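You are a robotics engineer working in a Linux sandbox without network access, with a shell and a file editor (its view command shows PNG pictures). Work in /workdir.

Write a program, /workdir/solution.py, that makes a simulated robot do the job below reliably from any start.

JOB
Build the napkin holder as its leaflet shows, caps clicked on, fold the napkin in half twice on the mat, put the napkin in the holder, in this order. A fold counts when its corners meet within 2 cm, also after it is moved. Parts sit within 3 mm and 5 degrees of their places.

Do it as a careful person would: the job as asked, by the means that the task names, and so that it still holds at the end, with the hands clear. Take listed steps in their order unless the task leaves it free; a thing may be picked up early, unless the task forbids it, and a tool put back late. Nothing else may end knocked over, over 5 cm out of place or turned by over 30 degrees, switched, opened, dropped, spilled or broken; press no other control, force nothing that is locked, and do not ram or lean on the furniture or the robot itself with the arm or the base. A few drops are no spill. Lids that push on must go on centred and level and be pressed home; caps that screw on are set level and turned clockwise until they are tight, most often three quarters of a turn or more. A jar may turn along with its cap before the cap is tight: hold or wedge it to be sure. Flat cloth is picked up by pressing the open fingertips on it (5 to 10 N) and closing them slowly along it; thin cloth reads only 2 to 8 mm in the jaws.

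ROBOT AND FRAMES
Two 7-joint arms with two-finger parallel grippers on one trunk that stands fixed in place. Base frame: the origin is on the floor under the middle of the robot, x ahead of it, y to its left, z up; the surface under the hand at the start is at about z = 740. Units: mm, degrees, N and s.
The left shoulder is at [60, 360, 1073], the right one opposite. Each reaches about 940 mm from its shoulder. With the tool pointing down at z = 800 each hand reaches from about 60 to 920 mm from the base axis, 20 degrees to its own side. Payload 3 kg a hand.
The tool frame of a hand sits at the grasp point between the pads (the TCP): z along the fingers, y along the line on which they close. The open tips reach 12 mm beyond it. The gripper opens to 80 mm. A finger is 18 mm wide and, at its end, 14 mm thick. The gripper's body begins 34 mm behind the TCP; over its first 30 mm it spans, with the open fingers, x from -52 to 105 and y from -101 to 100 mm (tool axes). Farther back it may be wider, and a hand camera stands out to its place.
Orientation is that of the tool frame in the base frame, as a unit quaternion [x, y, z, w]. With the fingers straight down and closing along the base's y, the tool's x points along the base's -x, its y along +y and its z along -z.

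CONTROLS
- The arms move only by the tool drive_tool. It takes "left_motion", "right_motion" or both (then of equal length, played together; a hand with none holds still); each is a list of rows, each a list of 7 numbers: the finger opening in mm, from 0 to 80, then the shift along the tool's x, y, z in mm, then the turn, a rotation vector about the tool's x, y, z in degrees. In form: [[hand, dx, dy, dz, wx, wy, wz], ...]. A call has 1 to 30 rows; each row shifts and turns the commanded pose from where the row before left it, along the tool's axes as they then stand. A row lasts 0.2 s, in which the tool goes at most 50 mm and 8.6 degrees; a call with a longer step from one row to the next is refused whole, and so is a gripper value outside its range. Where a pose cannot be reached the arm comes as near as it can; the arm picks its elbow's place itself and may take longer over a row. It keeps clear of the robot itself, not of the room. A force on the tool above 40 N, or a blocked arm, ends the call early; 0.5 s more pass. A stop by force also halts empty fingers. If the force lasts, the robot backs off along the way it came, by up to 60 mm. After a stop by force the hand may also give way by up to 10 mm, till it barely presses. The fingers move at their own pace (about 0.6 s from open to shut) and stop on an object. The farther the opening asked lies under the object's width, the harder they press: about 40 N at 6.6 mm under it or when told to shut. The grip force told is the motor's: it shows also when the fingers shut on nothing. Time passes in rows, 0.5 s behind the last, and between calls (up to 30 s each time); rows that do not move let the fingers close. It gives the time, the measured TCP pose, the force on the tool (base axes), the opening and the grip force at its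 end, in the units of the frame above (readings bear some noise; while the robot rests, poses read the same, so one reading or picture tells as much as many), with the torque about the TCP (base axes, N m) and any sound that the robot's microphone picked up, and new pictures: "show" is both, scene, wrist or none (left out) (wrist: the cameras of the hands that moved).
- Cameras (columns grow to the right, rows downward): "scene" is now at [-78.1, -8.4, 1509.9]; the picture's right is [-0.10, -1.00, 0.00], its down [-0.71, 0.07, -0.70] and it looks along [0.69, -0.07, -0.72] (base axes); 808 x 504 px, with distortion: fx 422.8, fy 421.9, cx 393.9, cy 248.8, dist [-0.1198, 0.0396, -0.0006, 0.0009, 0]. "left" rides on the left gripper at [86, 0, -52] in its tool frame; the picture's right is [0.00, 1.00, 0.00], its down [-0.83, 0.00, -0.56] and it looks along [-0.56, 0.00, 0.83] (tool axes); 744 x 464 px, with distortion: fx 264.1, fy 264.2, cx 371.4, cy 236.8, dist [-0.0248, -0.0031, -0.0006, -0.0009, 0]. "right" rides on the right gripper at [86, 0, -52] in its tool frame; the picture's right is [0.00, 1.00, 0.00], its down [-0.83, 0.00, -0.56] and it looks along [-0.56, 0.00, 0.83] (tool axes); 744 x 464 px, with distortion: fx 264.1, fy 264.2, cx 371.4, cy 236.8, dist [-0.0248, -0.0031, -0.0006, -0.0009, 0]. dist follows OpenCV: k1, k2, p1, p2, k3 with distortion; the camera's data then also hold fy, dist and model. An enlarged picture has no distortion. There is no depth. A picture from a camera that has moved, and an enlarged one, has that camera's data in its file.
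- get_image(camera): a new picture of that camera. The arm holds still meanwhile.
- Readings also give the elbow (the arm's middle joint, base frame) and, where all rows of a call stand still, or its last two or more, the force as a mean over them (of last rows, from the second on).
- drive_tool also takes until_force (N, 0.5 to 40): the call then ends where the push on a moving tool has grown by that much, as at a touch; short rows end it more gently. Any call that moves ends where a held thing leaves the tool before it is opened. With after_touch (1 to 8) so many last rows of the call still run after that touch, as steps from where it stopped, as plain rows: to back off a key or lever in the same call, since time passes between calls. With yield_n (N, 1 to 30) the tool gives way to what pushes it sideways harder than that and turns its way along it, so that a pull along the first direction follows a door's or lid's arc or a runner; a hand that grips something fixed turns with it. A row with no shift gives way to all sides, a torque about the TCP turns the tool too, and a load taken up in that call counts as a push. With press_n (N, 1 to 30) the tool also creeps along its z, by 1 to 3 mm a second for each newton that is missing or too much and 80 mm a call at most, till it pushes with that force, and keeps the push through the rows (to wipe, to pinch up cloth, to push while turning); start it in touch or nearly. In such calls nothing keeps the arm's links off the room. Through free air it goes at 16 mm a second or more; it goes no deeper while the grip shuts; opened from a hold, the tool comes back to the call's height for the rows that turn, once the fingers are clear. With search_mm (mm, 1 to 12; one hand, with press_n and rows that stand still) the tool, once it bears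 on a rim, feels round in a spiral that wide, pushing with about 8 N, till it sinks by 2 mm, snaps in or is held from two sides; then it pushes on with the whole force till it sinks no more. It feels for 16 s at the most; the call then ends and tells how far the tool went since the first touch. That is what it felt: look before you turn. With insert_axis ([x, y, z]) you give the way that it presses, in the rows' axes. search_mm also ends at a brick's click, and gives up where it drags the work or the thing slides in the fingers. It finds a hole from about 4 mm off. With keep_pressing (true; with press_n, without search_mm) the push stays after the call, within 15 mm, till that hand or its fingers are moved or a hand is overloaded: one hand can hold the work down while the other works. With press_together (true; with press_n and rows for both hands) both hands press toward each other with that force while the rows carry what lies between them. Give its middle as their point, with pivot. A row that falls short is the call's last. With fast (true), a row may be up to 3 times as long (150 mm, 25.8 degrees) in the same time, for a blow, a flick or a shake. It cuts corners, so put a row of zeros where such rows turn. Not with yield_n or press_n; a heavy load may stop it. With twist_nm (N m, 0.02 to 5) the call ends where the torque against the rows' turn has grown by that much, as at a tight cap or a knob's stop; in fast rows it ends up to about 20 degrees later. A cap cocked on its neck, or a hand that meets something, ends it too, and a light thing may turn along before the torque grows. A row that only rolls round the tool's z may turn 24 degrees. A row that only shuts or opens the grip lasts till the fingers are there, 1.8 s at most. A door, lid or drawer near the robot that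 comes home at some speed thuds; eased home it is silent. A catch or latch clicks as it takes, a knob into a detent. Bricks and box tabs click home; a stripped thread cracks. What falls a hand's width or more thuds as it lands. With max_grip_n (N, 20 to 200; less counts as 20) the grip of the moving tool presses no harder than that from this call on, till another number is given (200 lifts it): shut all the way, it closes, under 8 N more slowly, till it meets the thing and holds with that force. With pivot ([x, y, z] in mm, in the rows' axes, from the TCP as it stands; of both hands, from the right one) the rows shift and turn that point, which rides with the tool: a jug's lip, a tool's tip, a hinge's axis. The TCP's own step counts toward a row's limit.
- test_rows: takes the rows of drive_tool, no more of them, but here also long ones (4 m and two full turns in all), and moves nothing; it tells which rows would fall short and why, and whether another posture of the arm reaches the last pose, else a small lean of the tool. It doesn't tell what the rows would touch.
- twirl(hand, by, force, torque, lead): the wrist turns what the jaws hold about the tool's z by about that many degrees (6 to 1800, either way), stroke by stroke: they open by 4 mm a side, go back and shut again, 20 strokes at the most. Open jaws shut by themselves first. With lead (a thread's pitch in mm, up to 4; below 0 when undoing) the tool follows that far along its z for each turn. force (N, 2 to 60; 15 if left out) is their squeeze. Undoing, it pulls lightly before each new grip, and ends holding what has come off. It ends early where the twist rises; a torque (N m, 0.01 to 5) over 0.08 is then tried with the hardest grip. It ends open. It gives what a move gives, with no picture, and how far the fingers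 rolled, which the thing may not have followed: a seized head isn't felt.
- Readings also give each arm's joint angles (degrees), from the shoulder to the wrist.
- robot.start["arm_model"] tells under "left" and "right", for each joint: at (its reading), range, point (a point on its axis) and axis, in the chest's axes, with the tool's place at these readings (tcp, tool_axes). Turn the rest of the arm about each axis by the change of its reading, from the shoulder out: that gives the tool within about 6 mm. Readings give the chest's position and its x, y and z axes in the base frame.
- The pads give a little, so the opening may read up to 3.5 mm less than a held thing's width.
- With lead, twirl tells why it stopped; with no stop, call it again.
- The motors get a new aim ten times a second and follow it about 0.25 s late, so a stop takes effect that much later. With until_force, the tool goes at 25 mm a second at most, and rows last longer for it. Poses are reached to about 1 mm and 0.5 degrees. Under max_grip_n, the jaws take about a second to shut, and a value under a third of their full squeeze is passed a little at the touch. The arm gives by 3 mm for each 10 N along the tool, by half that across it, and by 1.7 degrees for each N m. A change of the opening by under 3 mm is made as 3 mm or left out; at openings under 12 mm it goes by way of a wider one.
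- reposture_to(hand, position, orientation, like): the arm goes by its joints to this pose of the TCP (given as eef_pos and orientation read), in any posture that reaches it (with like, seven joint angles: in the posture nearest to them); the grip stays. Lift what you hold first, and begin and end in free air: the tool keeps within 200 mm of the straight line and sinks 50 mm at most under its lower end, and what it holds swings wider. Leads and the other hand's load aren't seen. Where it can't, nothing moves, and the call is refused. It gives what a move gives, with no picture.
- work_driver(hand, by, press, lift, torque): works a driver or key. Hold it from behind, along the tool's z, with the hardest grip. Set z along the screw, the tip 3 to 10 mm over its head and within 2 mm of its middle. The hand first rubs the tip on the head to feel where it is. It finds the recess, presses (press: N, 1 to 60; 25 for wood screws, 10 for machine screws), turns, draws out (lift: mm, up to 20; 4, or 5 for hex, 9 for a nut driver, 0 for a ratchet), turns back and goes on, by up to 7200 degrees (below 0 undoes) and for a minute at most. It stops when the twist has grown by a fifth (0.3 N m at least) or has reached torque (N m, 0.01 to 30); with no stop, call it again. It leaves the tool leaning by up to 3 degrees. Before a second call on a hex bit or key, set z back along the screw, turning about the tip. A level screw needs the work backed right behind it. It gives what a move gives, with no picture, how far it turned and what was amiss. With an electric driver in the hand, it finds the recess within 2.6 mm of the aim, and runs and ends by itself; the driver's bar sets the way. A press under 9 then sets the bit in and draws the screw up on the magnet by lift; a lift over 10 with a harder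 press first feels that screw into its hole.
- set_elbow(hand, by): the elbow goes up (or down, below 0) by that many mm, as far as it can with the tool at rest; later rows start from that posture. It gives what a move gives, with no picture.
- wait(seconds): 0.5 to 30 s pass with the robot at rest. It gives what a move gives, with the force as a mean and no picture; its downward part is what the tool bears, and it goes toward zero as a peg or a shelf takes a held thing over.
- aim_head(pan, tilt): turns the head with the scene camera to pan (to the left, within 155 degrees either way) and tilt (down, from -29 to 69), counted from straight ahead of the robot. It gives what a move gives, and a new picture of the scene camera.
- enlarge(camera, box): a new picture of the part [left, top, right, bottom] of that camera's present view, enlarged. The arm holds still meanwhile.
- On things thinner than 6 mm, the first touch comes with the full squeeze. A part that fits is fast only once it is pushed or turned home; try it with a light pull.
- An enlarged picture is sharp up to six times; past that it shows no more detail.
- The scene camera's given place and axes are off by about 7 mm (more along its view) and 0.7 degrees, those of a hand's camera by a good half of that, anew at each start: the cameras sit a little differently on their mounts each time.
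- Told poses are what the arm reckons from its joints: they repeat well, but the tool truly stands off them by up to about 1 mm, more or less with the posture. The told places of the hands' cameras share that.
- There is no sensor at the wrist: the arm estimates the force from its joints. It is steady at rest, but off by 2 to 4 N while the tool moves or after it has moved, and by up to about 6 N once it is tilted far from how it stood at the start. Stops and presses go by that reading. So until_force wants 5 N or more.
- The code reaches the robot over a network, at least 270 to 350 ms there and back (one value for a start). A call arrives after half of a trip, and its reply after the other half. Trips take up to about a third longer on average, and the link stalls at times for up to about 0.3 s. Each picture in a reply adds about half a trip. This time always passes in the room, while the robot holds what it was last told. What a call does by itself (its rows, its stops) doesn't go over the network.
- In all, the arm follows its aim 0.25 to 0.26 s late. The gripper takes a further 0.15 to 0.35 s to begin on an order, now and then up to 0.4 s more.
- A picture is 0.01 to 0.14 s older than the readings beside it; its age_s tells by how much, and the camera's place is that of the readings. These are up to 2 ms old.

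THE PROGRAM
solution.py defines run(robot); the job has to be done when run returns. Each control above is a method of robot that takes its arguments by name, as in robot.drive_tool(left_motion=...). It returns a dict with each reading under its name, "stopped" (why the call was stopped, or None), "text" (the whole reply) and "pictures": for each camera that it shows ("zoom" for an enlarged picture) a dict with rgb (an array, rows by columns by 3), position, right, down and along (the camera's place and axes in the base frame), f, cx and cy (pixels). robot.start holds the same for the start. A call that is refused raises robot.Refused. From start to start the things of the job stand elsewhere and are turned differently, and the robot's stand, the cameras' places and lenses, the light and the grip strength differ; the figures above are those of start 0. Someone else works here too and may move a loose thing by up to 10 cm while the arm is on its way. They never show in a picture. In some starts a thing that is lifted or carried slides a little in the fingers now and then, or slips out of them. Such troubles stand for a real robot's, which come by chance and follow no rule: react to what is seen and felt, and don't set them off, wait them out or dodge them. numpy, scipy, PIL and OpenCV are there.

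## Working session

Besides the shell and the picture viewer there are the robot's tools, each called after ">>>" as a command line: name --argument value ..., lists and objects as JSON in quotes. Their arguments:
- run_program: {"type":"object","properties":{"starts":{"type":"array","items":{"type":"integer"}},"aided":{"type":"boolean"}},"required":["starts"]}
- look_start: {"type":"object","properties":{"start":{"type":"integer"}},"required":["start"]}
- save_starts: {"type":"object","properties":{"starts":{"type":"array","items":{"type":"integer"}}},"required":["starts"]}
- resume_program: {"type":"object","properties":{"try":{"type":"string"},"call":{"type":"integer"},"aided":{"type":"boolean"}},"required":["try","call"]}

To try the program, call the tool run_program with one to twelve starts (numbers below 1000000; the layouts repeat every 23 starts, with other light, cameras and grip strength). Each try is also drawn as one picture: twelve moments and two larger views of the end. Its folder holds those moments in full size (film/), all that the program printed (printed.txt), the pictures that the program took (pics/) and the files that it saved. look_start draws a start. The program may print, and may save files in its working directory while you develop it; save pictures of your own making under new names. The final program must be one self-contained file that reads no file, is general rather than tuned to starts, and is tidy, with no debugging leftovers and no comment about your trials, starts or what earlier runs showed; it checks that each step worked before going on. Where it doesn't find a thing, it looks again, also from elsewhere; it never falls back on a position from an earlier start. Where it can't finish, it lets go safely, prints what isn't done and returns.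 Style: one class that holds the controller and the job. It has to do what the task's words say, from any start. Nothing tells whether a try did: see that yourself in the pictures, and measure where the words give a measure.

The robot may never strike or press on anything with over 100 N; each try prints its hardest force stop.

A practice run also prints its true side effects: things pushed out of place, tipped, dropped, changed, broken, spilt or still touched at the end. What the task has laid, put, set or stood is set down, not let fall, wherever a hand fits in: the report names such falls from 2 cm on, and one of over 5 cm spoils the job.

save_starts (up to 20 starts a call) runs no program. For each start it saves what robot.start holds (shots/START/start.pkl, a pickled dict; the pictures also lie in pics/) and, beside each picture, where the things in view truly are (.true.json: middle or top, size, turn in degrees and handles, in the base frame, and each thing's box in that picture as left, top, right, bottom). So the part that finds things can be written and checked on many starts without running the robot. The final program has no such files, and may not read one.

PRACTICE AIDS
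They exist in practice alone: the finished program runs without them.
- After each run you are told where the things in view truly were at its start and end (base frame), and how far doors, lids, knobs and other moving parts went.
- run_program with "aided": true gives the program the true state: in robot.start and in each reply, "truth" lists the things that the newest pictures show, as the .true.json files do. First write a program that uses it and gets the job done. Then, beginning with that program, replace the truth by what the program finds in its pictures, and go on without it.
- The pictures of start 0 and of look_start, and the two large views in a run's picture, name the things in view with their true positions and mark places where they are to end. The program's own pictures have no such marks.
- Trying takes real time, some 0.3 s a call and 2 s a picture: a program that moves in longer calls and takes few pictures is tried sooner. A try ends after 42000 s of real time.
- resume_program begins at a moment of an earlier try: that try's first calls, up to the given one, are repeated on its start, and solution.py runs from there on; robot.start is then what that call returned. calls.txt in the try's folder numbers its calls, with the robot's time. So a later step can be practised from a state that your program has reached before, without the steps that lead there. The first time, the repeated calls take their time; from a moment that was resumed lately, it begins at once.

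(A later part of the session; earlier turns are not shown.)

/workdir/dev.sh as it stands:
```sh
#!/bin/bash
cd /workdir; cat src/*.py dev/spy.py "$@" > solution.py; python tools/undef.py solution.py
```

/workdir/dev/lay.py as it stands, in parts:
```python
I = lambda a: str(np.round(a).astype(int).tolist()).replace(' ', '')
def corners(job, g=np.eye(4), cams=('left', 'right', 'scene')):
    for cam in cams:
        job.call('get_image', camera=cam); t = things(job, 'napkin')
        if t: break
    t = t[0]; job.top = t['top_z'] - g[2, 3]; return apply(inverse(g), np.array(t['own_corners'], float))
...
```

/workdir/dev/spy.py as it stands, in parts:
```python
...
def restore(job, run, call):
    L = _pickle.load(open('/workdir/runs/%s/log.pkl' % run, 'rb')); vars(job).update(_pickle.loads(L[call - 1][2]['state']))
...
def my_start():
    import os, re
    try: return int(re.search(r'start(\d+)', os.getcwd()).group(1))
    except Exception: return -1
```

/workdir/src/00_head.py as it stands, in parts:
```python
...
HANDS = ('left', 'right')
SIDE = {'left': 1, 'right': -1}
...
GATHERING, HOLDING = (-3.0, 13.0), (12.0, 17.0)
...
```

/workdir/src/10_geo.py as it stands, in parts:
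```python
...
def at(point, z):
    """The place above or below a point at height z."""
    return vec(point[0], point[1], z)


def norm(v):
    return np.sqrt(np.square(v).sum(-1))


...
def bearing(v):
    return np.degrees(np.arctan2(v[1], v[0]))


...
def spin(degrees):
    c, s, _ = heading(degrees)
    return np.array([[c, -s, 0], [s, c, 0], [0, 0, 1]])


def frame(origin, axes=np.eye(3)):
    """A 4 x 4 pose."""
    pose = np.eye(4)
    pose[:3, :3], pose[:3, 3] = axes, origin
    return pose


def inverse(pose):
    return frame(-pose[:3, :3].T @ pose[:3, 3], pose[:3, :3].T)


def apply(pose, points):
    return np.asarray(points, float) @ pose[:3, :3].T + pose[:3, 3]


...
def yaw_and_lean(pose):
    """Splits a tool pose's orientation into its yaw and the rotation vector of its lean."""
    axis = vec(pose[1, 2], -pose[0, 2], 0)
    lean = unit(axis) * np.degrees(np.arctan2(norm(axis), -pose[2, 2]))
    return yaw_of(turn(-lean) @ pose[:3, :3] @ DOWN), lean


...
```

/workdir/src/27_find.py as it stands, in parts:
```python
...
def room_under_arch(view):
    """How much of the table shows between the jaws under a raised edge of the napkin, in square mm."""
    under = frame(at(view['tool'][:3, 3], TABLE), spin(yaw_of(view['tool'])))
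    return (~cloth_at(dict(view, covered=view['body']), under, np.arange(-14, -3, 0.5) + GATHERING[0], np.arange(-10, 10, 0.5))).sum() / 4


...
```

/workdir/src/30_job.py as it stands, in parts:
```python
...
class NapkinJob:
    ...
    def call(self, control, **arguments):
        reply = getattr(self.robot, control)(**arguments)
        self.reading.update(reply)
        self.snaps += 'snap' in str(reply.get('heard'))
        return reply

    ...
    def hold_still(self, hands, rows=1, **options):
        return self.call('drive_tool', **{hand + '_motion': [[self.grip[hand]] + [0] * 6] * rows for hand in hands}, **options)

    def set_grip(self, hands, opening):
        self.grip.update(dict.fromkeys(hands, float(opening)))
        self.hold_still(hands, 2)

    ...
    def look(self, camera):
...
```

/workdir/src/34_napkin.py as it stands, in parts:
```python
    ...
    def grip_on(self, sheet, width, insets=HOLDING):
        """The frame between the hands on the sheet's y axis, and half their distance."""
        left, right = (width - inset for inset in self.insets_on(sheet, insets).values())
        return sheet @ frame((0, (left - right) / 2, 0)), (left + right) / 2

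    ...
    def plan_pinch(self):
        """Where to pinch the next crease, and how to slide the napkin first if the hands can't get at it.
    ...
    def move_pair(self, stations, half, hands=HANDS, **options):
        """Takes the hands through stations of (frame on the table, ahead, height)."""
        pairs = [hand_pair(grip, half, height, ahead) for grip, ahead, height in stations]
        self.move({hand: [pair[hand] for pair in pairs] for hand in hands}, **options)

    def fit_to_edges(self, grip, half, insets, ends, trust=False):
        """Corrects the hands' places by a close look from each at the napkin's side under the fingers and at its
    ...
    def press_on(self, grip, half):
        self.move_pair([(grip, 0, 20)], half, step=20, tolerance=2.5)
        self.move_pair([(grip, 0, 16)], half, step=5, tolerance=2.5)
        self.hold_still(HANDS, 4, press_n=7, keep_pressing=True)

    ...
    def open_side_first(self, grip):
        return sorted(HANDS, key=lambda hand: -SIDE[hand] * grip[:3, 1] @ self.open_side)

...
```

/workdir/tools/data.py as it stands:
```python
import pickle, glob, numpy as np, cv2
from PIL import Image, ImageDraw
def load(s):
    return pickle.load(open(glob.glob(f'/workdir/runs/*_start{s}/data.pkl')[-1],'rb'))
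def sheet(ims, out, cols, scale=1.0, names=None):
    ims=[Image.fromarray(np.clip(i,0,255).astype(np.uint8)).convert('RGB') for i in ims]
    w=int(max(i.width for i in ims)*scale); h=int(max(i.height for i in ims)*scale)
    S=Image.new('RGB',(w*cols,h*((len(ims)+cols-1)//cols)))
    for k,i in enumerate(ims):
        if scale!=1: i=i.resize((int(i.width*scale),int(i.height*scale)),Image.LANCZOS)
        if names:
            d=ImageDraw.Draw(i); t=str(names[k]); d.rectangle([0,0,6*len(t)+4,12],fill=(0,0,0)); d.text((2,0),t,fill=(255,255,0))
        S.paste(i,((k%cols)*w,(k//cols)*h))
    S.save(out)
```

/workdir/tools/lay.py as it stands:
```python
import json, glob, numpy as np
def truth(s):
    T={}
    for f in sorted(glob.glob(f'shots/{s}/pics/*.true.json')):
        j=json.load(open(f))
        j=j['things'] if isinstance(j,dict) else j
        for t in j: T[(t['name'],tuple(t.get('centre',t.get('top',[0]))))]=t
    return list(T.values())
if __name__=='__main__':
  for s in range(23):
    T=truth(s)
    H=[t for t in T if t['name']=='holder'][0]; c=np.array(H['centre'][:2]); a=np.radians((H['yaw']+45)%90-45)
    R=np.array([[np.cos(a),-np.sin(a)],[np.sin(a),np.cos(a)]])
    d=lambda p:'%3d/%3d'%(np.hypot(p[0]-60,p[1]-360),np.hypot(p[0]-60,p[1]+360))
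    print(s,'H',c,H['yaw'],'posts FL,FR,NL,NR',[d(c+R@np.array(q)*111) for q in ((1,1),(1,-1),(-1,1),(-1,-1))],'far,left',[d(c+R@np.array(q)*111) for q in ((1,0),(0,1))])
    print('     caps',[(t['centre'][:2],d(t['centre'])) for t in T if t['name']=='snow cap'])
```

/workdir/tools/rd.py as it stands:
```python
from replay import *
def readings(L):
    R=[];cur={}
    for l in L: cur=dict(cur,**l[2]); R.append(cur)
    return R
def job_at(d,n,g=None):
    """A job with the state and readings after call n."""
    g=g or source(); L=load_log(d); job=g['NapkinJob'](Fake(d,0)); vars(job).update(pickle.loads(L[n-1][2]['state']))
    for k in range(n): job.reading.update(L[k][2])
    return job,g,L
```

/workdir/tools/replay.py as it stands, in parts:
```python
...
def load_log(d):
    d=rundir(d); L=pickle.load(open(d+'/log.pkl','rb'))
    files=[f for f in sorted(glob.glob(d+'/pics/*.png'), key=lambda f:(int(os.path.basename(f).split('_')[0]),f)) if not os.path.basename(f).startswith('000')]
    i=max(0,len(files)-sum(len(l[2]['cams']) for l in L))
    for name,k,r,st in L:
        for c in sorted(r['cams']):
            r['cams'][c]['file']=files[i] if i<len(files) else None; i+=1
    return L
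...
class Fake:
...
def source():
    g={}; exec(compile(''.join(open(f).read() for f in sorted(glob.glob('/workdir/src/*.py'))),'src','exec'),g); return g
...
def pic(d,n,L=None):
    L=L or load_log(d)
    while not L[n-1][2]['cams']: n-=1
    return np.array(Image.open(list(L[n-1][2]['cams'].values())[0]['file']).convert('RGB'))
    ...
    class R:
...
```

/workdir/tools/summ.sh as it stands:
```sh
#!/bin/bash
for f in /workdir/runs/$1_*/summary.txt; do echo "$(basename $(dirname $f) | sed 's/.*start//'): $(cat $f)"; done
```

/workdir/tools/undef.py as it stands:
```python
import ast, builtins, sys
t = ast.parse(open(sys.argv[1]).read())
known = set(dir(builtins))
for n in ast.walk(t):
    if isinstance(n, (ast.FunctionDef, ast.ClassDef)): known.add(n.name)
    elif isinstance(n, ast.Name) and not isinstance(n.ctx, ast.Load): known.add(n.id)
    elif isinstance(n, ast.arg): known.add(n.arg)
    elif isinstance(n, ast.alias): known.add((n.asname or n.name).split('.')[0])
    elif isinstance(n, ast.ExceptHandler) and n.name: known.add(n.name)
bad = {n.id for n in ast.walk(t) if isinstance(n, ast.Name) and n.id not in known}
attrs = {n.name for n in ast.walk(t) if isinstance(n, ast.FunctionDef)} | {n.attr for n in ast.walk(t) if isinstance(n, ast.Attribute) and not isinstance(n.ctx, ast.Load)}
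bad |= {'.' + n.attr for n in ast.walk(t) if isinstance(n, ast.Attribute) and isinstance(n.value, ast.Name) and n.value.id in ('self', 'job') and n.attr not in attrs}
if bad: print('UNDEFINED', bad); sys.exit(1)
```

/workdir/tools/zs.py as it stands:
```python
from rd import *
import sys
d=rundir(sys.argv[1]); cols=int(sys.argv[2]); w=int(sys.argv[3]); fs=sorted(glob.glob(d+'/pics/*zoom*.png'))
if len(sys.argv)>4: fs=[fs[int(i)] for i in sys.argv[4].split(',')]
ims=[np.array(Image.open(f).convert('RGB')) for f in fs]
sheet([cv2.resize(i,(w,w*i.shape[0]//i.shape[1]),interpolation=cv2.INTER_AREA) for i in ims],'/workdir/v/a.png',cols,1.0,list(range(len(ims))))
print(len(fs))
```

>>> run_program --starts '[325,328,329,346,326,414]' --aided true

```text
start 325: the program ran to its end; ended at 654 s after 302 calls; force stops 0; side effects: none; picture: runs/216_start325/film.png
truly, at the start (base frame, mm): holder middle [586.0, 24.0, 768.0], turned -92.0 degrees; snowflake panel middle [652.0, -188.0, 764.0], turned -30.0 degrees; lettered panel middle [634.0, -219.0, 764.0], turned -30.0 degrees; snowflake panel middle [616.0, -250.0, 764.0], turned -30.0 degrees; lettered panel middle [598.0, -282.0, 764.0], turned -30.0 degrees; snow cap middle [815.0, 125.0, 750.0], turned 83.0 degrees; snow cap middle [769.0, 58.0, 750.0], turned -125.0 degrees; snow cap middle [773.0, -55.0, 750.0], turned 3.0 degrees; snow cap middle [790.0, -113.0, 750.0], turned 80.0 degrees; napkin middle [710.0, 361.0, 741.0], its own corners [[525.0, 508.0, 741.0], [560.0, 177.0, 741.0], [894.0, 219.0, 741.0], [859.0, 536.0, 741.0]], 98% lying open; mat top [710.0, 360.0, 740.0], turned 90.0 degrees; holder top [586.0, 24.0, 748.0], turned 88.0 degrees; panel rest middle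 [625.0, -235.0, 748.0], turned -120.0 degrees; long snowflake arm middle [585.0, -372.0, 746.0], turned -3.0 degrees; long snowflake arm middle [585.0, -438.0, 746.0], turned 1.0 degrees; long snowflake arm middle [735.0, -372.0, 746.0], turned 3.0 degrees
truly, at the end (base frame, mm): holder middle [586.0, 24.0, 768.0], turned -92.0 degrees; snowflake panel middle [652.0, -188.0, 764.0], turned -30.0 degrees; lettered panel middle [634.0, -219.0, 764.0], turned -30.0 degrees; snowflake panel middle [616.0, -250.0, 764.0], turned -30.0 degrees; lettered panel middle [598.0, -282.0, 764.0], turned -30.0 degrees; snow cap middle [769.0, 58.0, 750.0], turned -125.0 degrees; snow cap middle [773.0, -55.0, 750.0], turned 3.0 degrees; snow cap middle [790.0, -113.0, 750.0], turned 80.0 degrees; napkin middle [485.0, 278.0, 742.0], its own corners [[630.0, 387.0, 742.0], [329.0, 344.0, 741.0], [306.0, 321.0, 741.0], [626.0, 385.0, 741.0]], 50% lying open; mat top [710.0, 360.0, 740.0], turned 90.0 degrees; holder top [586.0, 24.0, 748.0], turned 88.0 degrees
the ridge doesn't hold all the layers
the ridge doesn't hold all the layers
the napkin's lower layer doesn't rise
the ridge doesn't hold all the layers
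the napkin's lower layer doesn't rise
the ridge doesn't hold all the layers
the napkin's lower layer doesn't rise
the ridge doesn't hold all the layers
calls 302 time 654

start 328: the program ran to its end; ended at 530 s after 204 calls; force stops 0; side effects: none; picture: runs/216_start328/film.png
truly, at the start (base frame, mm): holder middle [620.0, -95.0, 768.0], turned -79.0 degrees; snowflake panel middle [640.0, -294.0, 764.0], turned 8.0 degrees; lettered panel middle [645.0, -330.0, 764.0], turned 8.0 degrees; snowflake panel middle [650.0, -365.0, 764.0], turned 8.0 degrees; lettered panel middle [654.0, -401.0, 764.0], turned 8.0 degrees; snow cap middle [802.0, 19.0, 750.0], turned 141.0 degrees; snow cap middle [805.0, -55.0, 750.0], turned -75.0 degrees; snow cap middle [803.0, -266.0, 750.0], turned 5.0 degrees; snow cap middle [802.0, -130.0, 750.0], turned -2.0 degrees; napkin middle [712.0, 323.0, 741.0], its own corners [[501.0, 430.0, 741.0], [603.0, 113.0, 741.0], [921.0, 222.0, 741.0], [823.0, 525.0, 741.0]], 98% lying open; mat top [710.0, 260.0, 740.0], turned 90.0 degrees; holder top [620.0, -95.0, 748.0], turned 101.0 degrees; panel rest middle [647.0, -348.0, 748.0], turned -82.0 degrees; long snowflake arm middle [585.0, -472.0, 746.0], turned -3.0 degrees; long snowflake arm middle [735.0, -472.0, 746.0], turned 3.0 degrees; long snowflake arm middle [585.0, -538.0, 746.0], turned 1.0 degrees
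truly, at the end (base frame, mm): holder middle [620.0, -95.0, 768.0], turned -79.0 degrees; snowflake panel middle [640.0, -294.0, 764.0], turned 8.0 degrees; lettered panel middle [645.0, -330.0, 764.0], turned 8.0 degrees; snowflake panel middle [650.0, -365.0, 764.0], turned 8.0 degrees; lettered panel middle [654.0, -401.0, 764.0], turned 8.0 degrees; snow cap middle [802.0, 19.0, 750.0], turned 141.0 degrees; snow cap middle [805.0, -55.0, 750.0], turned -75.0 degrees; snow cap middle [803.0, -266.0, 750.0], turned 5.0 degrees; snow cap middle [802.0, -130.0, 750.0], turned -2.0 degrees; napkin middle [620.0, 213.0, 742.0], its own corners [[725.0, 261.0, 744.0], [718.0, 261.0, 741.0], [722.0, 260.0, 742.0], [720.0, 258.0, 743.0]], 27% lying open; mat top [710.0, 260.0, 740.0], turned 90.0 degrees; holder top [620.0, -95.0, 748.0], turned 101.0 degrees
calls 204 time 529

start 329: the program ran to its end; ended at 551 s after 219 calls; force stops 0; side effects: none; picture: runs/216_start329/film.png
truly, at the start (base frame, mm): holder middle [559.0, -68.0, 768.0], turned -177.0 degrees; snowflake panel middle [578.0, -290.0, 764.0], turned -8.0 degrees; lettered panel middle [573.0, -326.0, 764.0], turned -8.0 degrees; snowflake panel middle [568.0, -362.0, 764.0], turned -8.0 degrees; lettered panel middle [563.0, -397.0, 764.0], turned -8.0 degrees; snow cap middle [795.0, -30.0, 750.0], turned -82.0 degrees; snow cap middle [732.0, -6.0, 750.0], turned 103.0 degrees; snow cap middle [762.0, 37.0, 750.0], turned -117.0 degrees; snow cap middle [811.0, 38.0, 750.0], turned -51.0 degrees; napkin middle [687.0, 306.0, 741.0], its own corners [[485.0, 430.0, 741.0], [561.0, 105.0, 741.0], [887.0, 188.0, 741.0], [814.0, 498.0, 741.0]], 98% lying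 open; mat top [710.0, 260.0, 740.0], turned 90.0 degrees; holder top [559.0, -68.0, 748.0], turned 3.0 degrees; panel rest middle [571.0, -344.0, 748.0], turned -98.0 degrees; long snowflake arm middle [585.0, -472.0, 746.0], turned -3.0 degrees; long snowflake arm middle [585.0, -538.0, 746.0], turned 1.0 degrees; long snowflake arm middle [735.0, -472.0, 746.0], turned 3.0 degrees
truly, at the end (base frame, mm): holder middle [559.0, -68.0, 768.0], turned -177.0 degrees; snowflake panel middle [578.0, -290.0, 764.0], turned -8.0 degrees; lettered panel middle [573.0, -326.0, 764.0], turned -8.0 degrees; snowflake panel middle [568.0, -362.0, 764.0], turned -8.0 degrees; lettered panel middle [563.0, -397.0, 764.0], turned -8.0 degrees; snow cap middle [795.0, -30.0, 750.0], turned -82.0 degrees; snow cap middle [732.0, -6.0, 750.0], turned 103.0 degrees; snow cap middle [762.0, 37.0, 750.0], turned -117.0 degrees; snow cap middle [811.0, 38.0, 750.0], turned -51.0 degrees; napkin middle [623.0, 203.0, 743.0], its own corners [[728.0, 252.0, 743.0], [721.0, 252.0, 741.0], [725.0, 251.0, 742.0], [723.0, 246.0, 743.0]], 26% lying open; mat top [710.0, 260.0, 740.0], turned 90.0 degrees; holder top [559.0, -68.0, 748.0], turned 3.0 degrees
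the napkin's lower layer doesn't rise
calls 219 time 550

start 346: the program ran to its end; ended at 578 s after 216 calls; force stops 0; side effects: none; picture: runs/216_start346/film.png
truly, at the start (base frame, mm): holder middle [623.0, 6.0, 768.0], turned -85.0 degrees; snowflake panel middle [591.0, -191.0, 764.0], turned -7.0 degrees; lettered panel middle [587.0, -227.0, 764.0], turned -7.0 degrees; snowflake panel middle [582.0, -263.0, 764.0], turned -7.0 degrees; lettered panel middle [578.0, -298.0, 764.0], turned -7.0 degrees; snow cap middle [791.0, -140.0, 750.0], turned -171.0 degrees; snow cap middle [801.0, 12.0, 750.0], turned -178.0 degrees; snow cap middle [788.0, -35.0, 750.0], turned -100.0 degrees; snow cap middle [792.0, -245.0, 750.0], turned 100.0 degrees; napkin middle [692.0, 366.0, 741.0], its own corners [[490.0, 489.0, 741.0], [566.0, 165.0, 741.0], [892.0, 248.0, 741.0], [818.0, 559.0, 741.0]], 98% lying open; mat top [710.0, 360.0, 740.0], turned 90.0 degrees; holder top [623.0, 6.0, 748.0], turned 95.0 degrees; panel rest middle [585.0, -245.0, 748.0], turned -97.0 degrees; long snowflake arm middle [585.0, -372.0, 746.0], turned -3.0 degrees; long snowflake arm middle [585.0, -438.0, 746.0], turned 1.0 degrees; long snowflake arm middle [735.0, -372.0, 746.0], turned 3.0 degrees
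truly, at the end (base frame, mm): holder middle [623.0, 6.0, 768.0], turned -85.0 degrees; snowflake panel middle [591.0, -191.0, 764.0], turned -7.0 degrees; lettered panel middle [587.0, -227.0, 764.0], turned -7.0 degrees; snowflake panel middle [582.0, -263.0, 764.0], turned -7.0 degrees; lettered panel middle [578.0, -298.0, 764.0], turned -7.0 degrees; snow cap middle [791.0, -140.0, 750.0], turned -171.0 degrees; snow cap middle [801.0, 12.0, 750.0], turned -178.0 degrees; snow cap middle [788.0, -35.0, 750.0], turned -100.0 degrees; snow cap middle [792.0, -245.0, 750.0], turned 100.0 degrees; napkin middle [628.0, 285.0, 742.0], its own corners [[735.0, 333.0, 744.0], [725.0, 327.0, 741.0], [731.0, 331.0, 742.0], [729.0, 329.0, 743.0]], 27% lying open; mat top [710.0, 360.0, 740.0], turned 90.0 degrees; holder top [623.0, 6.0, 748.0], turned 95.0 degrees
calls 216 time 577

start 326: the program ran to its end; ended at 509 s after 235 calls; force stops 0; side effects: none; picture: runs/216_start326/film.png
truly, at the start (base frame, mm): holder middle [528.0, -69.0, 768.0], turned -97.0 degrees; snowflake panel middle [598.0, -237.0, 764.0], turned -1.0 degrees; lettered panel middle [597.0, -273.0, 764.0], turned -1.0 degrees; snowflake panel middle [597.0, -309.0, 764.0], turned -1.0 degrees; lettered panel middle [596.0, -345.0, 764.0], turned -1.0 degrees; snow cap middle [792.0, 12.0, 750.0], turned 35.0 degrees; snow cap middle [771.0, -329.0, 750.0], turned -46.0 degrees; snow cap middle [730.0, 7.0, 750.0], turned 44.0 degrees; snow cap middle [717.0, -163.0, 750.0], turned -54.0 degrees; napkin middle [737.0, 259.0, 741.0], its own corners [[557.0, 412.0, 741.0], [582.0, 80.0, 741.0], [917.0, 112.0, 741.0], [892.0, 430.0, 741.0]], 97% lying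 open; mat top [710.0, 260.0, 740.0], turned 90.0 degrees; holder top [528.0, -69.0, 748.0], turned 83.0 degrees; panel rest middle [597.0, -291.0, 748.0], turned -91.0 degrees; long snowflake arm middle [585.0, -472.0, 746.0], turned -3.0 degrees; long snowflake arm middle [585.0, -538.0, 746.0], turned 1.0 degrees; long snowflake arm middle [735.0, -472.0, 746.0], turned 3.0 degrees
truly, at the end (base frame, mm): holder middle [528.0, -69.0, 768.0], turned -97.0 degrees; snowflake panel middle [598.0, -237.0, 764.0], turned -1.0 degrees; lettered panel middle [597.0, -273.0, 764.0], turned -1.0 degrees; snowflake panel middle [597.0, -309.0, 764.0], turned -1.0 degrees; lettered panel middle [596.0, -345.0, 764.0], turned -1.0 degrees; snow cap middle [792.0, 12.0, 750.0], turned 35.0 degrees; snow cap middle [771.0, -329.0, 750.0], turned -46.0 degrees; snow cap middle [730.0, 7.0, 750.0], turned 44.0 degrees; snow cap middle [717.0, -163.0, 750.0], turned -54.0 degrees; napkin middle [527.0, 252.0, 741.0], its own corners [[657.0, 377.0, 741.0], [349.0, 288.0, 742.0], [348.0, 283.0, 741.0], [661.0, 372.0, 741.0]], 51% lying open; mat top [710.0, 260.0, 740.0], turned 90.0 degrees; holder top [528.0, -69.0, 748.0], turned 83.0 degrees
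the napkin's lower layer doesn't rise
the napkin's lower layer doesn't rise
the napkin's lower layer doesn't rise
the napkin's lower layer doesn't rise
the napkin's lower layer doesn't rise
the napkin's lower layer doesn't rise
the napkin's lower layer doesn't rise
the napkin's lower layer doesn't rise
calls 235 time 509

start 414: the program ran to its end; ended at 495 s after 199 calls; force stops 0; side effects: none; picture: runs/216_start414/film.png
truly, at the start (base frame, mm): holder middle [559.0, -224.0, 768.0], turned -90.0 degrees; snowflake panel middle [542.0, -397.0, 764.0], turned -5.0 degrees; lettered panel middle [539.0, -433.0, 764.0], turned -5.0 degrees; snowflake panel middle [536.0, -469.0, 764.0], turned -5.0 degrees; lettered panel middle [533.0, -505.0, 764.0], turned -5.0 degrees; snow cap middle [799.0, -342.0, 750.0], turned -120.0 degrees; snow cap middle [808.0, -161.0, 750.0], turned -72.0 degrees; snow cap middle [744.0, -293.0, 750.0], turned -70.0 degrees; snow cap middle [723.0, -125.0, 750.0], turned 54.0 degrees; napkin middle [725.0, 181.0, 741.0], its own corners [[540.0, 328.0, 741.0], [576.0, -4.0, 741.0], [910.0, 40.0, 741.0], [874.0, 356.0, 741.0]], 98% lying open; mat top [710.0, 110.0, 740.0], turned 90.0 degrees; holder top [559.0, -224.0, 748.0], turned 90.0 degrees; panel rest middle [538.0, -451.0, 748.0], turned -95.0 degrees; long snowflake arm middle [585.0, -622.0, 746.0], turned -3.0 degrees
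truly, at the end (base frame, mm): holder middle [559.0, -224.0, 768.0], turned -90.0 degrees; snowflake panel middle [542.0, -397.0, 764.0], turned -5.0 degrees; lettered panel middle [539.0, -433.0, 764.0], turned -5.0 degrees; snowflake panel middle [536.0, -469.0, 764.0], turned -5.0 degrees; lettered panel middle [533.0, -505.0, 764.0], turned -5.0 degrees; snow cap middle [799.0, -342.0, 750.0], turned -120.0 degrees; snow cap middle [808.0, -161.0, 750.0], turned -72.0 degrees; snow cap middle [744.0, -293.0, 750.0], turned -70.0 degrees; snow cap middle [723.0, -125.0, 750.0], turned 54.0 degrees; napkin middle [609.0, 25.0, 742.0], its own corners [[685.0, -55.0, 741.0], [691.0, -55.0, 743.0], [691.0, -53.0, 742.0], [684.0, -54.0, 742.0]], 25% lying open; mat top [710.0, 110.0, 740.0], turned 90.0 degrees; holder top [559.0, -224.0, 748.0], turned 90.0 degrees; panel rest middle [538.0, -451.0, 748.0], turned -95.0 degrees
calls 199 time 494
```

```bash
cd /workdir; tools/summ.sh 216
```

```text
325: 
326: 
328: t3(4.1,18) e17[2,-15,-5,-5] t3(4.0,14) e11[3,-8,1,0] t0(4.1,15) e9[3,-6,1,0] t3(4.1,18) e6[2,-2,0,0] t0(4.1,14) e7[4,-3,1,0]
329: t3(4.3,12) e15[3,-12,-3,-1] t0(4.3,15) e13[4,-10,1,0] t3(4.3,18) e8[3,-5,1,1] t0(4.3,15) e9[3,-6,2,1] t3(4.3,18) e7[3,-3,1,1]
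346: t3(4.4,16) e12[3,-9,-5,-1] t3(4.1,19) e8[4,-4,2,0] t0(4.4,16) e10[4,0,2,2] t3(4.1,19) e7[3,-3,0,1] t0(4.1,17) e12[4,-3,1,0]
414: t3(3.9,9) e10[-4,6,4,0] t3(4.1,8) e6[-2,4,2,-2] t0(4.1,7) e8[-2,4,4,-2] t3(4.2,5) e7[-2,4,4,-2] t0(4.1,7) e7[-2,4,4,-4]
```

```bash
cd /workdir/tools; cat replay.py | head -60; cat > t6.py <<'E'
from rd import *
import sys
g=source(); globals().update({k:v for k,v in g.items() if not k.startswith('__')})
ims=[];labs=[]
for d in sum((sorted(glob.glob('/workdir/runs/%s*'%r)) for r in sys.argv[1].split(',')),[]):
    L=load_log(d); R=readings(L); out=[]
    for n,l in enumerate(L):
        if l[0]=='get_image' and 'pinch_two_layers' in l[3]:
            h=l[1]['camera']; k=max(i for i in range(n) if L[i][0]=='get_image' and L[i][1]['camera']==h)
            T=[t for t in L[k][2]['truth'] if t['name']=='napkin']; T2=[t for t in l[2]['truth'] if t['name']=='napkin']
            P=frame(R[n-2][h+'_eef_pos'],Rotation.from_quat(R[n-2][h+'_orientation']).as_matrix()); G=frame(at(P[:3,3],740),spin(bearing(P[:3,0])))
            C=apply(inverse(G),T[0]['own_corners']); C2=apply(inverse(G),T2[0]['own_corners'])
            pairs=[(0,1),(3,2)] if norm(C[0]-C[1])>200 else [(0,3),(1,2)]
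            e=[C[list(p),0].mean() for p in pairs]; sh=[norm(C[p[0]]-C[p[1]])-norm(C2[p[0]]-C2[p[1]]) for p in pairs]; ln=[norm(C[p[0]]-C[p[1]]) for p in pairs]
            o=np.argsort(sh)[::-1]
            nxt=[x[3] for x in L[n+1:n+24]]; res='OK' if any('lay_cloth' in s or 'lay2' in s for s in nxt[:19]) else 'hold' if 'clamp' in sum(nxt[:8],[]) else 'flat'
            out.append('  #%d %s %s edge %.0f/%.0f len %.0f/%.0f shrink %.0f/%.0f lean %.0f z%.1f F%.0f'%(n+1,h[0],res,e[o[0]],e[o[1]],ln[o[0]],ln[o[1]],sh[o[0]],sh[o[1]],norm(yaw_and_lean(P)[1]),R[n][h+'_eef_pos'][2]-740,R[n][h+'_contact_force'][2]))
    print(d[-12:]); print('\n'.join(out))
E
python t6.py 209,216
```

```text
"""Replays a logged run through the present src; stops at call `upto`. Use: job, g = replay(dir, upto)"""
import sys, glob, pickle, os, numpy as np, cv2
sys.path.insert(0,'/workdir/tools')
from data import sheet
from PIL import Image
def rundir(s):
    s=str(s); return s if '/' in s else sorted(glob.glob(f'/workdir/runs/*_start{s}'))[-1]
def load_log(d):
    d=rundir(d); L=pickle.load(open(d+'/log.pkl','rb'))
    files=[f for f in sorted(glob.glob(d+'/pics/*.png'), key=lambda f:(int(os.path.basename(f).split('_')[0]),f)) if not os.path.basename(f).startswith('000')]
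    i=max(0,len(files)-sum(len(l[2]['cams']) for l in L))
    for name,k,r,st in L:
        for c in sorted(r['cams']):
            r['cams'][c]['file']=files[i] if i<len(files) else None; i+=1
    return L
class Done(BaseException): pass
class Fake:
    class Refused(Exception): pass
    def __init__(s,d,upto):
        s.L=load_log(d); s.i=0; s.upto=upto or len(s.L); s.start=pickle.load(open(rundir(d)+'/start.pkl','rb'))
    def __getattr__(s,name):
        def f(**k):
            if s.i>=s.upto: s.next=(name,k); raise Done()
            n,kk,r,st=s.L[s.i]
            if n!=name: print('diverged at',s.i+1,n,name); raise Done()
            s.i+=1; r=dict(r); r['pictures']={c:dict(p,rgb=np.array(Image.open(p['file']).convert('RGB'))) for c,p in r['cams'].items()}
            return r
        return f
def source():
    g={}; exec(compile(''.join(open(f).read() for f in sorted(glob.glob('/workdir/src/*.py'))),'src','exec'),g); return g
def replay(d,upto=None,g=None):
    g=g or source(); job=g['NapkinJob'](Fake(d,upto)); look=job.look; job.seen=[]
    def keep(c): v=look(c); job.seen=job.seen[-3:]+[v]; return v
    job.look=keep
    try: job.run()
    except Done: pass
    return job,g
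def pic(d,n,L=None):
    L=L or load_log(d)
    while not L[n-1][2]['cams']: n-=1
    return np.array(Image.open(list(L[n-1][2]['cams'].values())[0]['file']).convert('RGB'))
def truth(r,name): return [t for t in r.get('truth') or [] if t['name']==name and 'centre' in t]
def show(d,ns,cols=2,scale=1.0,crop=None):
    L=load_log(d); ims=[pic(d,n,L) for n in ns]
    if crop: ims=[i[crop[1]:crop[3],crop[0]:crop[2]] for i in ims]
    sheet(ims,'/workdir/v/a.png',cols,scale,list(ns))
def view_at(job,g,L,n):
    """The view of logged call n, with the job's present calibration."""
    class R:
        def get_image(s,camera): return {'pictures':{camera:dict(L[n-1][2]['cams'][camera],rgb=pic(None,n,L))}}
    for k in range(n): job.reading.update(L[k][2])
    keep=job.robot; job.robot=R(); v=g['NapkinJob'].look(job,L[n-1][1]['camera']); job.robot=keep; return v
def draw(g,v,outline,pose,scale=2,img=None,col=(255,0,0)):
    if img is None:
        img=v['rgb'].copy(); img[v['covered']>0.5]=img[v['covered']>0.5]*0.7+np.array([0,0,70]); img=cv2.resize(img,None,fx=scale,fy=scale,interpolation=cv2.INTER_CUBIC)
    pts,pix,_,_,_=g['edge_profiles'](v,outline,g['inverse'](v['camera'])@pose,2)
    for u in pix: cv2.circle(img,tuple(np.round(((u+0.5)*scale-0.5)*16).astype(int)),14,col,-1,cv2.LINE_AA,4)
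    return img
np.set_printoptions(precision=2,suppress=True,linewidth=220)
209_start325
  #309 l flat edge -11/-15 len 335/327 shrink 24/18 lean 0 z13.6 F6
  #330 l flat edge -10/-6 len 329/331 shrink 23/22 lean 0 z13.5 F9
  #349 l flat edge -3/-7 len 331/326 shrink 24/22 lean 0 z13.9 F6
  #368 l flat edge -2/-6 len 329/326 shrink 26/21 lean 1 z13.6 F2
  #387 l flat edge -1/-6 len 326/325 shrink 25/24 lean 1 z13.4 F8
  #407 l OK edge -1/-4 len 326/325 shrink 26/24 lean 0 z13.6 F7
209_start326
  #266 l OK edge -3/-8 len 338/331 shrink 28/24 lean 0 z14.6 F7
209_start327
  #433 l flat edge -4/-7 len 338/332 shrink 26/24 lean 0 z13.9 F7
  #453 l hold edge -0/-4 len 331/326 shrink 24/23 lean 0 z13.8 F8
  #491 l hold edge -4/-6 len 336/332 shrink 28/27 lean 0 z14.0 F7
  #529 l hold edge 1/-1 len 333/328 shrink 28/26 lean 0 z14.0 F9
  #569 l hold edge -3/-3 len 335/332 shrink 29/27 lean 0 z13.9 F8
  #610 l OK edge -2/-2 len 336/330 shrink 27/26 lean 0 z14.1 F8
209_start328
  #263 l flat edge -3/-7 len 338/331 shrink 29/27 lean 0 z13.5 F7
  #281 l OK edge -2/-6 len 331/325 shrink 27/26 lean 0 z13.5 F5
209_start329
  #336 l flat edge -2/-7 len 338/331 shrink 27/23 lean 0 z14.1 F6
  #354 l OK edge -1/-6 len 331/327 shrink 26/23 lean 0 z14.0 F9
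209_start330
  #280 l flat edge -0/-5 len 336/329 shrink 25/19 lean 0 z14.1 F7
  #299 l OK edge -0/-4 len 331/326 shrink 23/22 lean 0 z14.2 F8
209_start331
  #270 l OK edge -5/-9 len 338/332 shrink 28/27 lean 0 z14.1 F8
209_start332
  #267 l OK edge -4/-6 len 338/330 shrink 27/24 lean 0 z14.0 F5
209_start346
  #267 l hold edge -2/-7 len 338/330 shrink 28/25 lean 0 z14.1 F7
  #309 l OK edge -2/-5 len 336/330 shrink 28/27 lean 0 z14.1 F6
209_start369
  #272 l flat edge -4/-8 len 337/329 shrink 26/21 lean 0 z14.3 F7
  #290 l OK edge -2/-6 len 331/326 shrink 24/22 lean 0 z14.4 F8
209_start414
  #277 l OK edge -3/-7 len 337/331 shrink 25/24 lean 0 z14.2 F6
209_start416
  #278 l OK edge -6/-10 len 337/332 shrink 28/26 lean 0 z13.9 F7
216_start325
  #86 l hold edge -4/-7 len 338/331 shrink 27/24 lean 0 z13.6 F7
  #116 l hold edge -4/4 len 331/317 shrink 23/20 lean 0 z13.6 F6
  #149 l flat edge -4/4 len 331/312 shrink 20/18 lean 0 z13.6 F9
  #168 l hold edge 4/-3 len 311/326 shrink 22/21 lean 0 z13.6 F6
  #214 l flat edge -5/3 len 332/314 shrink 19/18 lean 0 z13.8 F6
  #234 l hold edge 3/-2 len 313/325 shrink 23/20 lean 0 z13.2 F6
  #267 l flat edge -4/2 len 332/318 shrink 15/15 lean 0 z13.6 F5
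  #287 l hold edge -4/1 len 329/318 shrink 24/23 lean 0 z13.7 F7
216_start326
  #93 l flat edge -6/-10 len 336/330 shrink 25/21 lean 0 z14.6 F7
  #112 l flat edge -2/-6 len 331/329 shrink 23/21 lean 1 z14.5 F7
  #132 l flat edge -2/-7 len 329/327 shrink 22/21 lean 0 z14.4 F7
  #152 l flat edge -1/-6 len 328/327 shrink 25/23 lean 0 z14.7 F7
  #171 l flat edge 0/-5 len 326/326 shrink 23/21 lean 0 z14.7 F7
  #191 l flat edge 1/-4 len 325/327 shrink 24/22 lean 0 z14.7 F7
  #211 l flat edge -4/2 len 326/323 shrink 23/23 lean 0 z14.6 F8
  #232 l flat edge 2/-3 len 322/325 shrink 25/22 lean 0 z14.7 F8
216_start328
  #83 l OK edge -5/-10 len 337/331 shrink 25/24 lean 0 z13.6 F7
216_start329
  #78 l flat edge -5/-9 len 338/332 shrink 28/25 lean 0 z13.8 F7
  #97 l OK edge -0/-5 len 331/326 shrink 25/22 lean 0 z13.8 F8
216_start346
  #94 l OK edge -5/-9 len 338/332 shrink 28/26 lean 0 z14.2 F9
216_start414
  #81 r OK edge -4/-8 len 337/329 shrink 26/24 lean 0 z14.1 F7
```

```bash
cd /workdir/tools; cat > t7.py <<'E'
from rd import *
import sys
ims=[];labs=[]
for it in sys.argv[2:]:
    r,ns=it.split(':'); d='/workdir/runs/%s_start%s'%tuple(r.split('/')); L=load_log(d)
    for n in map(int,ns.split(',')):
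        ims.append(cv2.resize(pic(d,n,L)[300:420,292:452],None,fx=2.1,fy=2.1,interpolation=cv2.INTER_CUBIC)); labs.append('%s#%d'%(r,n))
sheet(ims,'/workdir/v/a.png',int(sys.argv[1]),1.0,labs)
E
python t7.py 4 216/326:93,112,171,232 209/325:309,349,387,407 209/328:263,281 209/330:280,299 209/327:453,491,529,610 216/325:86,116,168 209/346:267
```

```text
(no output)
```

View /workdir/v/a.png

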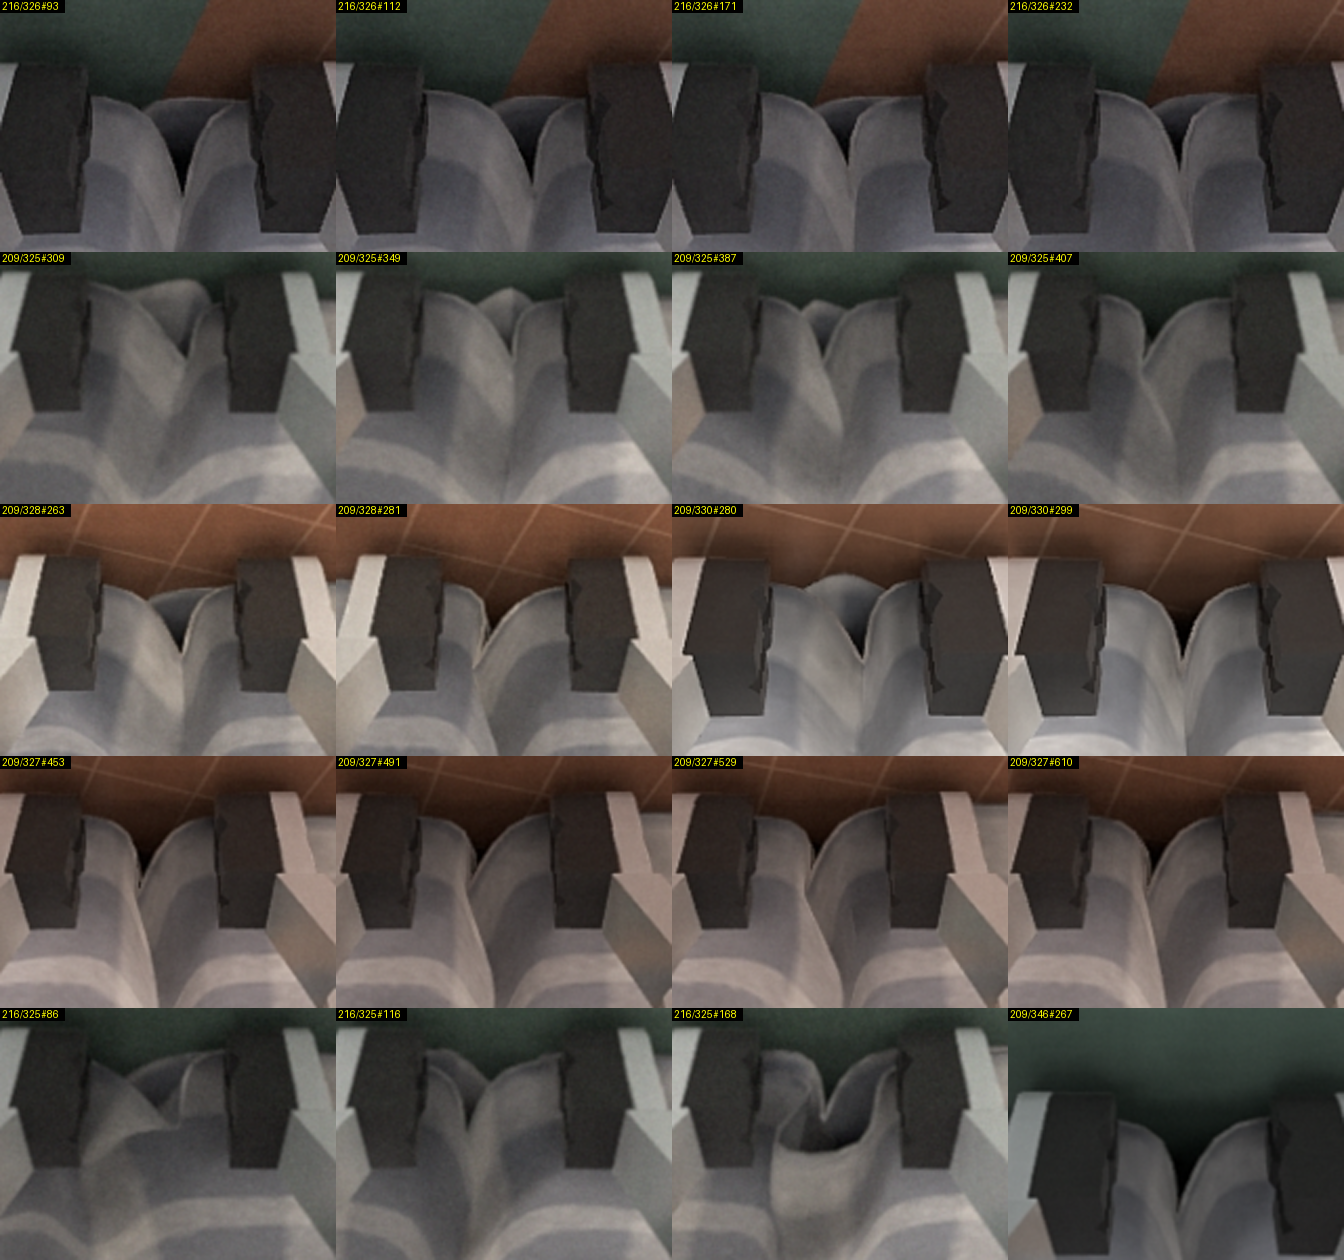

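```bash
cd /workdir; sed -n '/^#105 /,/^#112 /p' runs/216_start326/spy.txt | cut -c1-150; cat > dev/r5.py <<'E'
RUN, CALL = '216_start326', 107
TRIALS = [(60, 7, 0, 0), (70, 7, 0, 0), (50, 14, 0, 0), (50, 7, 6, 0), (60, 7, 6, 0), (60, 7, 14, 0), (50, 7, 0, 0)]
def main(job):
    restore(job, RUN, CALL); job.grip = dict.fromkeys(HANDS, 50.0)
    (sheet, length, width), _ = job.plan_pinch()
    grip, half = job.fit_to_edges(*job.grip_on(sheet, width, GATHERING), GATHERING, (-length, length), trust=True); hand = job.open_side_first(grip)[0]
    def gather(a, b, f):
        rows = [[float(w)] + [0] * 6 for w in np.pad(np.linspace(a, b, 7), (2, 1), 'edge')]
        job.call('drive_tool', **{hand + '_motion': rows}, press_n=f, keep_pressing=True); job.grip[hand] = float(b)
    for opening, force, inset, ahead in TRIALS:
        G = grip @ frame((ahead, -SIDE[hand] * inset / 2, 0)); job.set_grip([hand], opening); job.press_on(G, half - inset / 2)
        if force != 7: job.hold_still([hand], 4, press_n=force, keep_pressing=True)
        gather(opening, opening - 24, force); a = room_under_arch(job.look(hand)); job.call('enlarge', camera=hand, box=[282, 295, 462, 420])
        Z = corners(job, G); gather(opening - 24, opening + 3, force); job.move_pair([(G, 0, 36)], half - inset / 2, step=8)
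        print((opening, force, inset, ahead), 'arch %d' % a, I(Z[:, 0]), I(Z[:, 1] - half + inset / 2))
E
./dev.sh dev/lay.py dev/r5.py
```

```text
#105 fit_to_edges>move_pair  l [503.9, 329.4, 790.4] w50.4 F[-1, 1, 0] r [544.5, 177.2, 789.6] w50.0 F[0, 1, 0]
#106 fold>fit_to_edges camera=left
#107 fold>fit_to_edges camera=right
#108 press_on>move_pair  l [499.1, 328.4, 759.1] w50.4 F[-2, -1, 1] r [545.3, 177.0, 760.1] w50.0 F[0, 0, 0]
#109 press_on>move_pair  l [498.7, 328.4, 756.4] w50.4 F[-2, 0, 0] r [544.3, 178.0, 756.1] w50.0 F[0, 0, 0]
#110 pinch_two_layers>press_on press_n=7 keep_pressing=True l [499.8, 328.0, 754.5] w50.4 F[0, -2, 5] r [544.8, 178.5, 753.9] w50.0 F[1, 0, 6]
#111 pinch_two_layers>gather press_n=7 keep_pressing=True l [499.6, 327.7, 754.5] w25.2 F[0, 0, 7]
#112 fold>pinch_two_layers camera=left
```

>>> resume_program --try "runs/216_start326" --call 107 --aided true

```text
start 326: the program ran to its end; ended at 376 s after 81 calls; force stops 0; side effects: none; picture: runs/217_start326/film.png
truly, at the start (base frame, mm): holder middle [528.0, -69.0, 768.0], turned -97.0 degrees; snowflake panel middle [598.0, -237.0, 764.0], turned -1.0 degrees; lettered panel middle [597.0, -273.0, 764.0], turned -1.0 degrees; snowflake panel middle [597.0, -309.0, 764.0], turned -1.0 degrees; lettered panel middle [596.0, -345.0, 764.0], turned -1.0 degrees; snow cap middle [792.0, 12.0, 750.0], turned 35.0 degrees; snow cap middle [771.0, -329.0, 750.0], turned -46.0 degrees; snow cap middle [730.0, 7.0, 750.0], turned 44.0 degrees; snow cap middle [717.0, -163.0, 750.0], turned -54.0 degrees; napkin middle [737.0, 259.0, 741.0], its own corners [[557.0, 412.0, 741.0], [582.0, 80.0, 741.0], [917.0, 112.0, 741.0], [892.0, 430.0, 741.0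]], 97% lying open; mat top [710.0, 260.0, 740.0], turned 90.0 degrees; holder top [528.0, -69.0, 748.0], turned 83.0 degrees; panel rest middle [597.0, -291.0, 748.0], turned -91.0 degrees; long snowflake arm middle [585.0, -472.0, 746.0], turned -3.0 degrees; long snowflake arm middle [585.0, -538.0, 746.0], turned 1.0 degrees; long snowflake arm middle [735.0, -472.0, 746.0], turned 3.0 degrees
truly, at the end (base frame, mm): holder middle [528.0, -69.0, 768.0], turned -97.0 degrees; snowflake panel middle [598.0, -237.0, 764.0], turned -1.0 degrees; lettered panel middle [597.0, -273.0, 764.0], turned -1.0 degrees; snowflake panel middle [597.0, -309.0, 764.0], turned -1.0 degrees; lettered panel middle [596.0, -345.0, 764.0], turned -1.0 degrees; snow cap middle [717.0, -163.0, 750.0], turned -54.0 degrees; napkin middle [525.0, 250.0, 741.0], its own corners [[662.0, 374.0, 742.0], [344.0, 282.0, 742.0], [345.0, 277.0, 741.0], [660.0, 370.0, 741.0]], 51% lying open; mat top [710.0, 260.0, 740.0], turned 90.0 degrees; holder top [528.0, -69.0, 748.0], turned 83.0 degrees; star ornament pack middle [550.0, 760.0, 778.0], turned -90.0 degrees
(60, 7, 0, 0) arch 3 [157,-152,-153,156] [4,8,2,-1]
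(70, 7, 0, 0) arch 126 [156,-152,-152,155] [4,7,2,-1]
(50, 14, 0, 0) arch 9 [157,-151,-151,155] [5,8,2,0]
(50, 7, 6, 0) arch 25 [156,-150,-150,153] [10,14,9,7]
(60, 7, 6, 0) arch 49 [157,-148,-149,154] [10,16,10,7]
(60, 7, 14, 0) arch 0 [156,-147,-149,153] [18,24,18,15]
(50, 7, 0, 0) arch 70 [158,-149,-150,156] [5,9,3,1]
calls 81 time 376
```

```bash
cd /workdir/tools; python zs.py 326 4 300
```

```text
7
```

View /workdir/v/a.png

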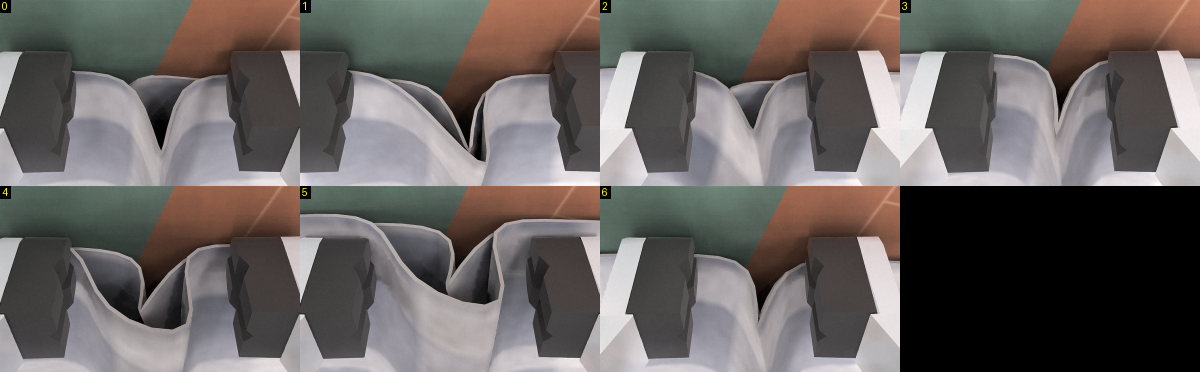

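```bash
cd /workdir/tools; cat > t8.py <<'E'
from rd import *
ims=[]
for d in ('209_start326','209_start330','209_start416'):
    d='/workdir/runs/'+d; L=load_log(d)
    ns=[n+1 for n,l in enumerate(L) if l[0]=='get_image' and 'see_napkin' in l[3] and l[1]['camera']=='left']
    ims.append(pic(d,ns[0],L)[60:400,170:570])
sheet(ims,'/workdir/v/a.png',3,1.1,[0,1,2])
E
python t8.py
```

```text
(no output)
```

View /workdir/v/a.png

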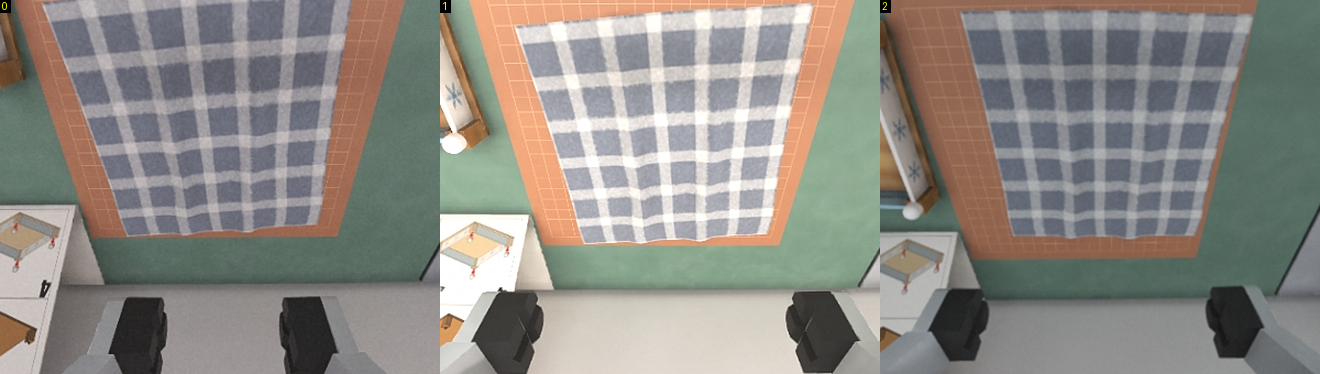

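```bash
cd /workdir; python - <<'E'
s=open('dev/r5.py').read()
s=s.replace("RUN, CALL = '216_start326', 107","RUN, CALL = {326: ('216_start326', 88), 325: ('216_start325', 81), 329: ('216_start329', 73), 330: ('209_start330', 275)}[my_start()]")
import re
s=re.sub(r"TRIALS = .*","TRIALS = [(44, 7, 6, 0), (50, 7, 6, 0), (38, 7, 6, 0)]",s)
open('dev/r5.py','w').write(s)
E
./dev.sh dev/lay.py dev/r5.py
```

```text
(no output)
```

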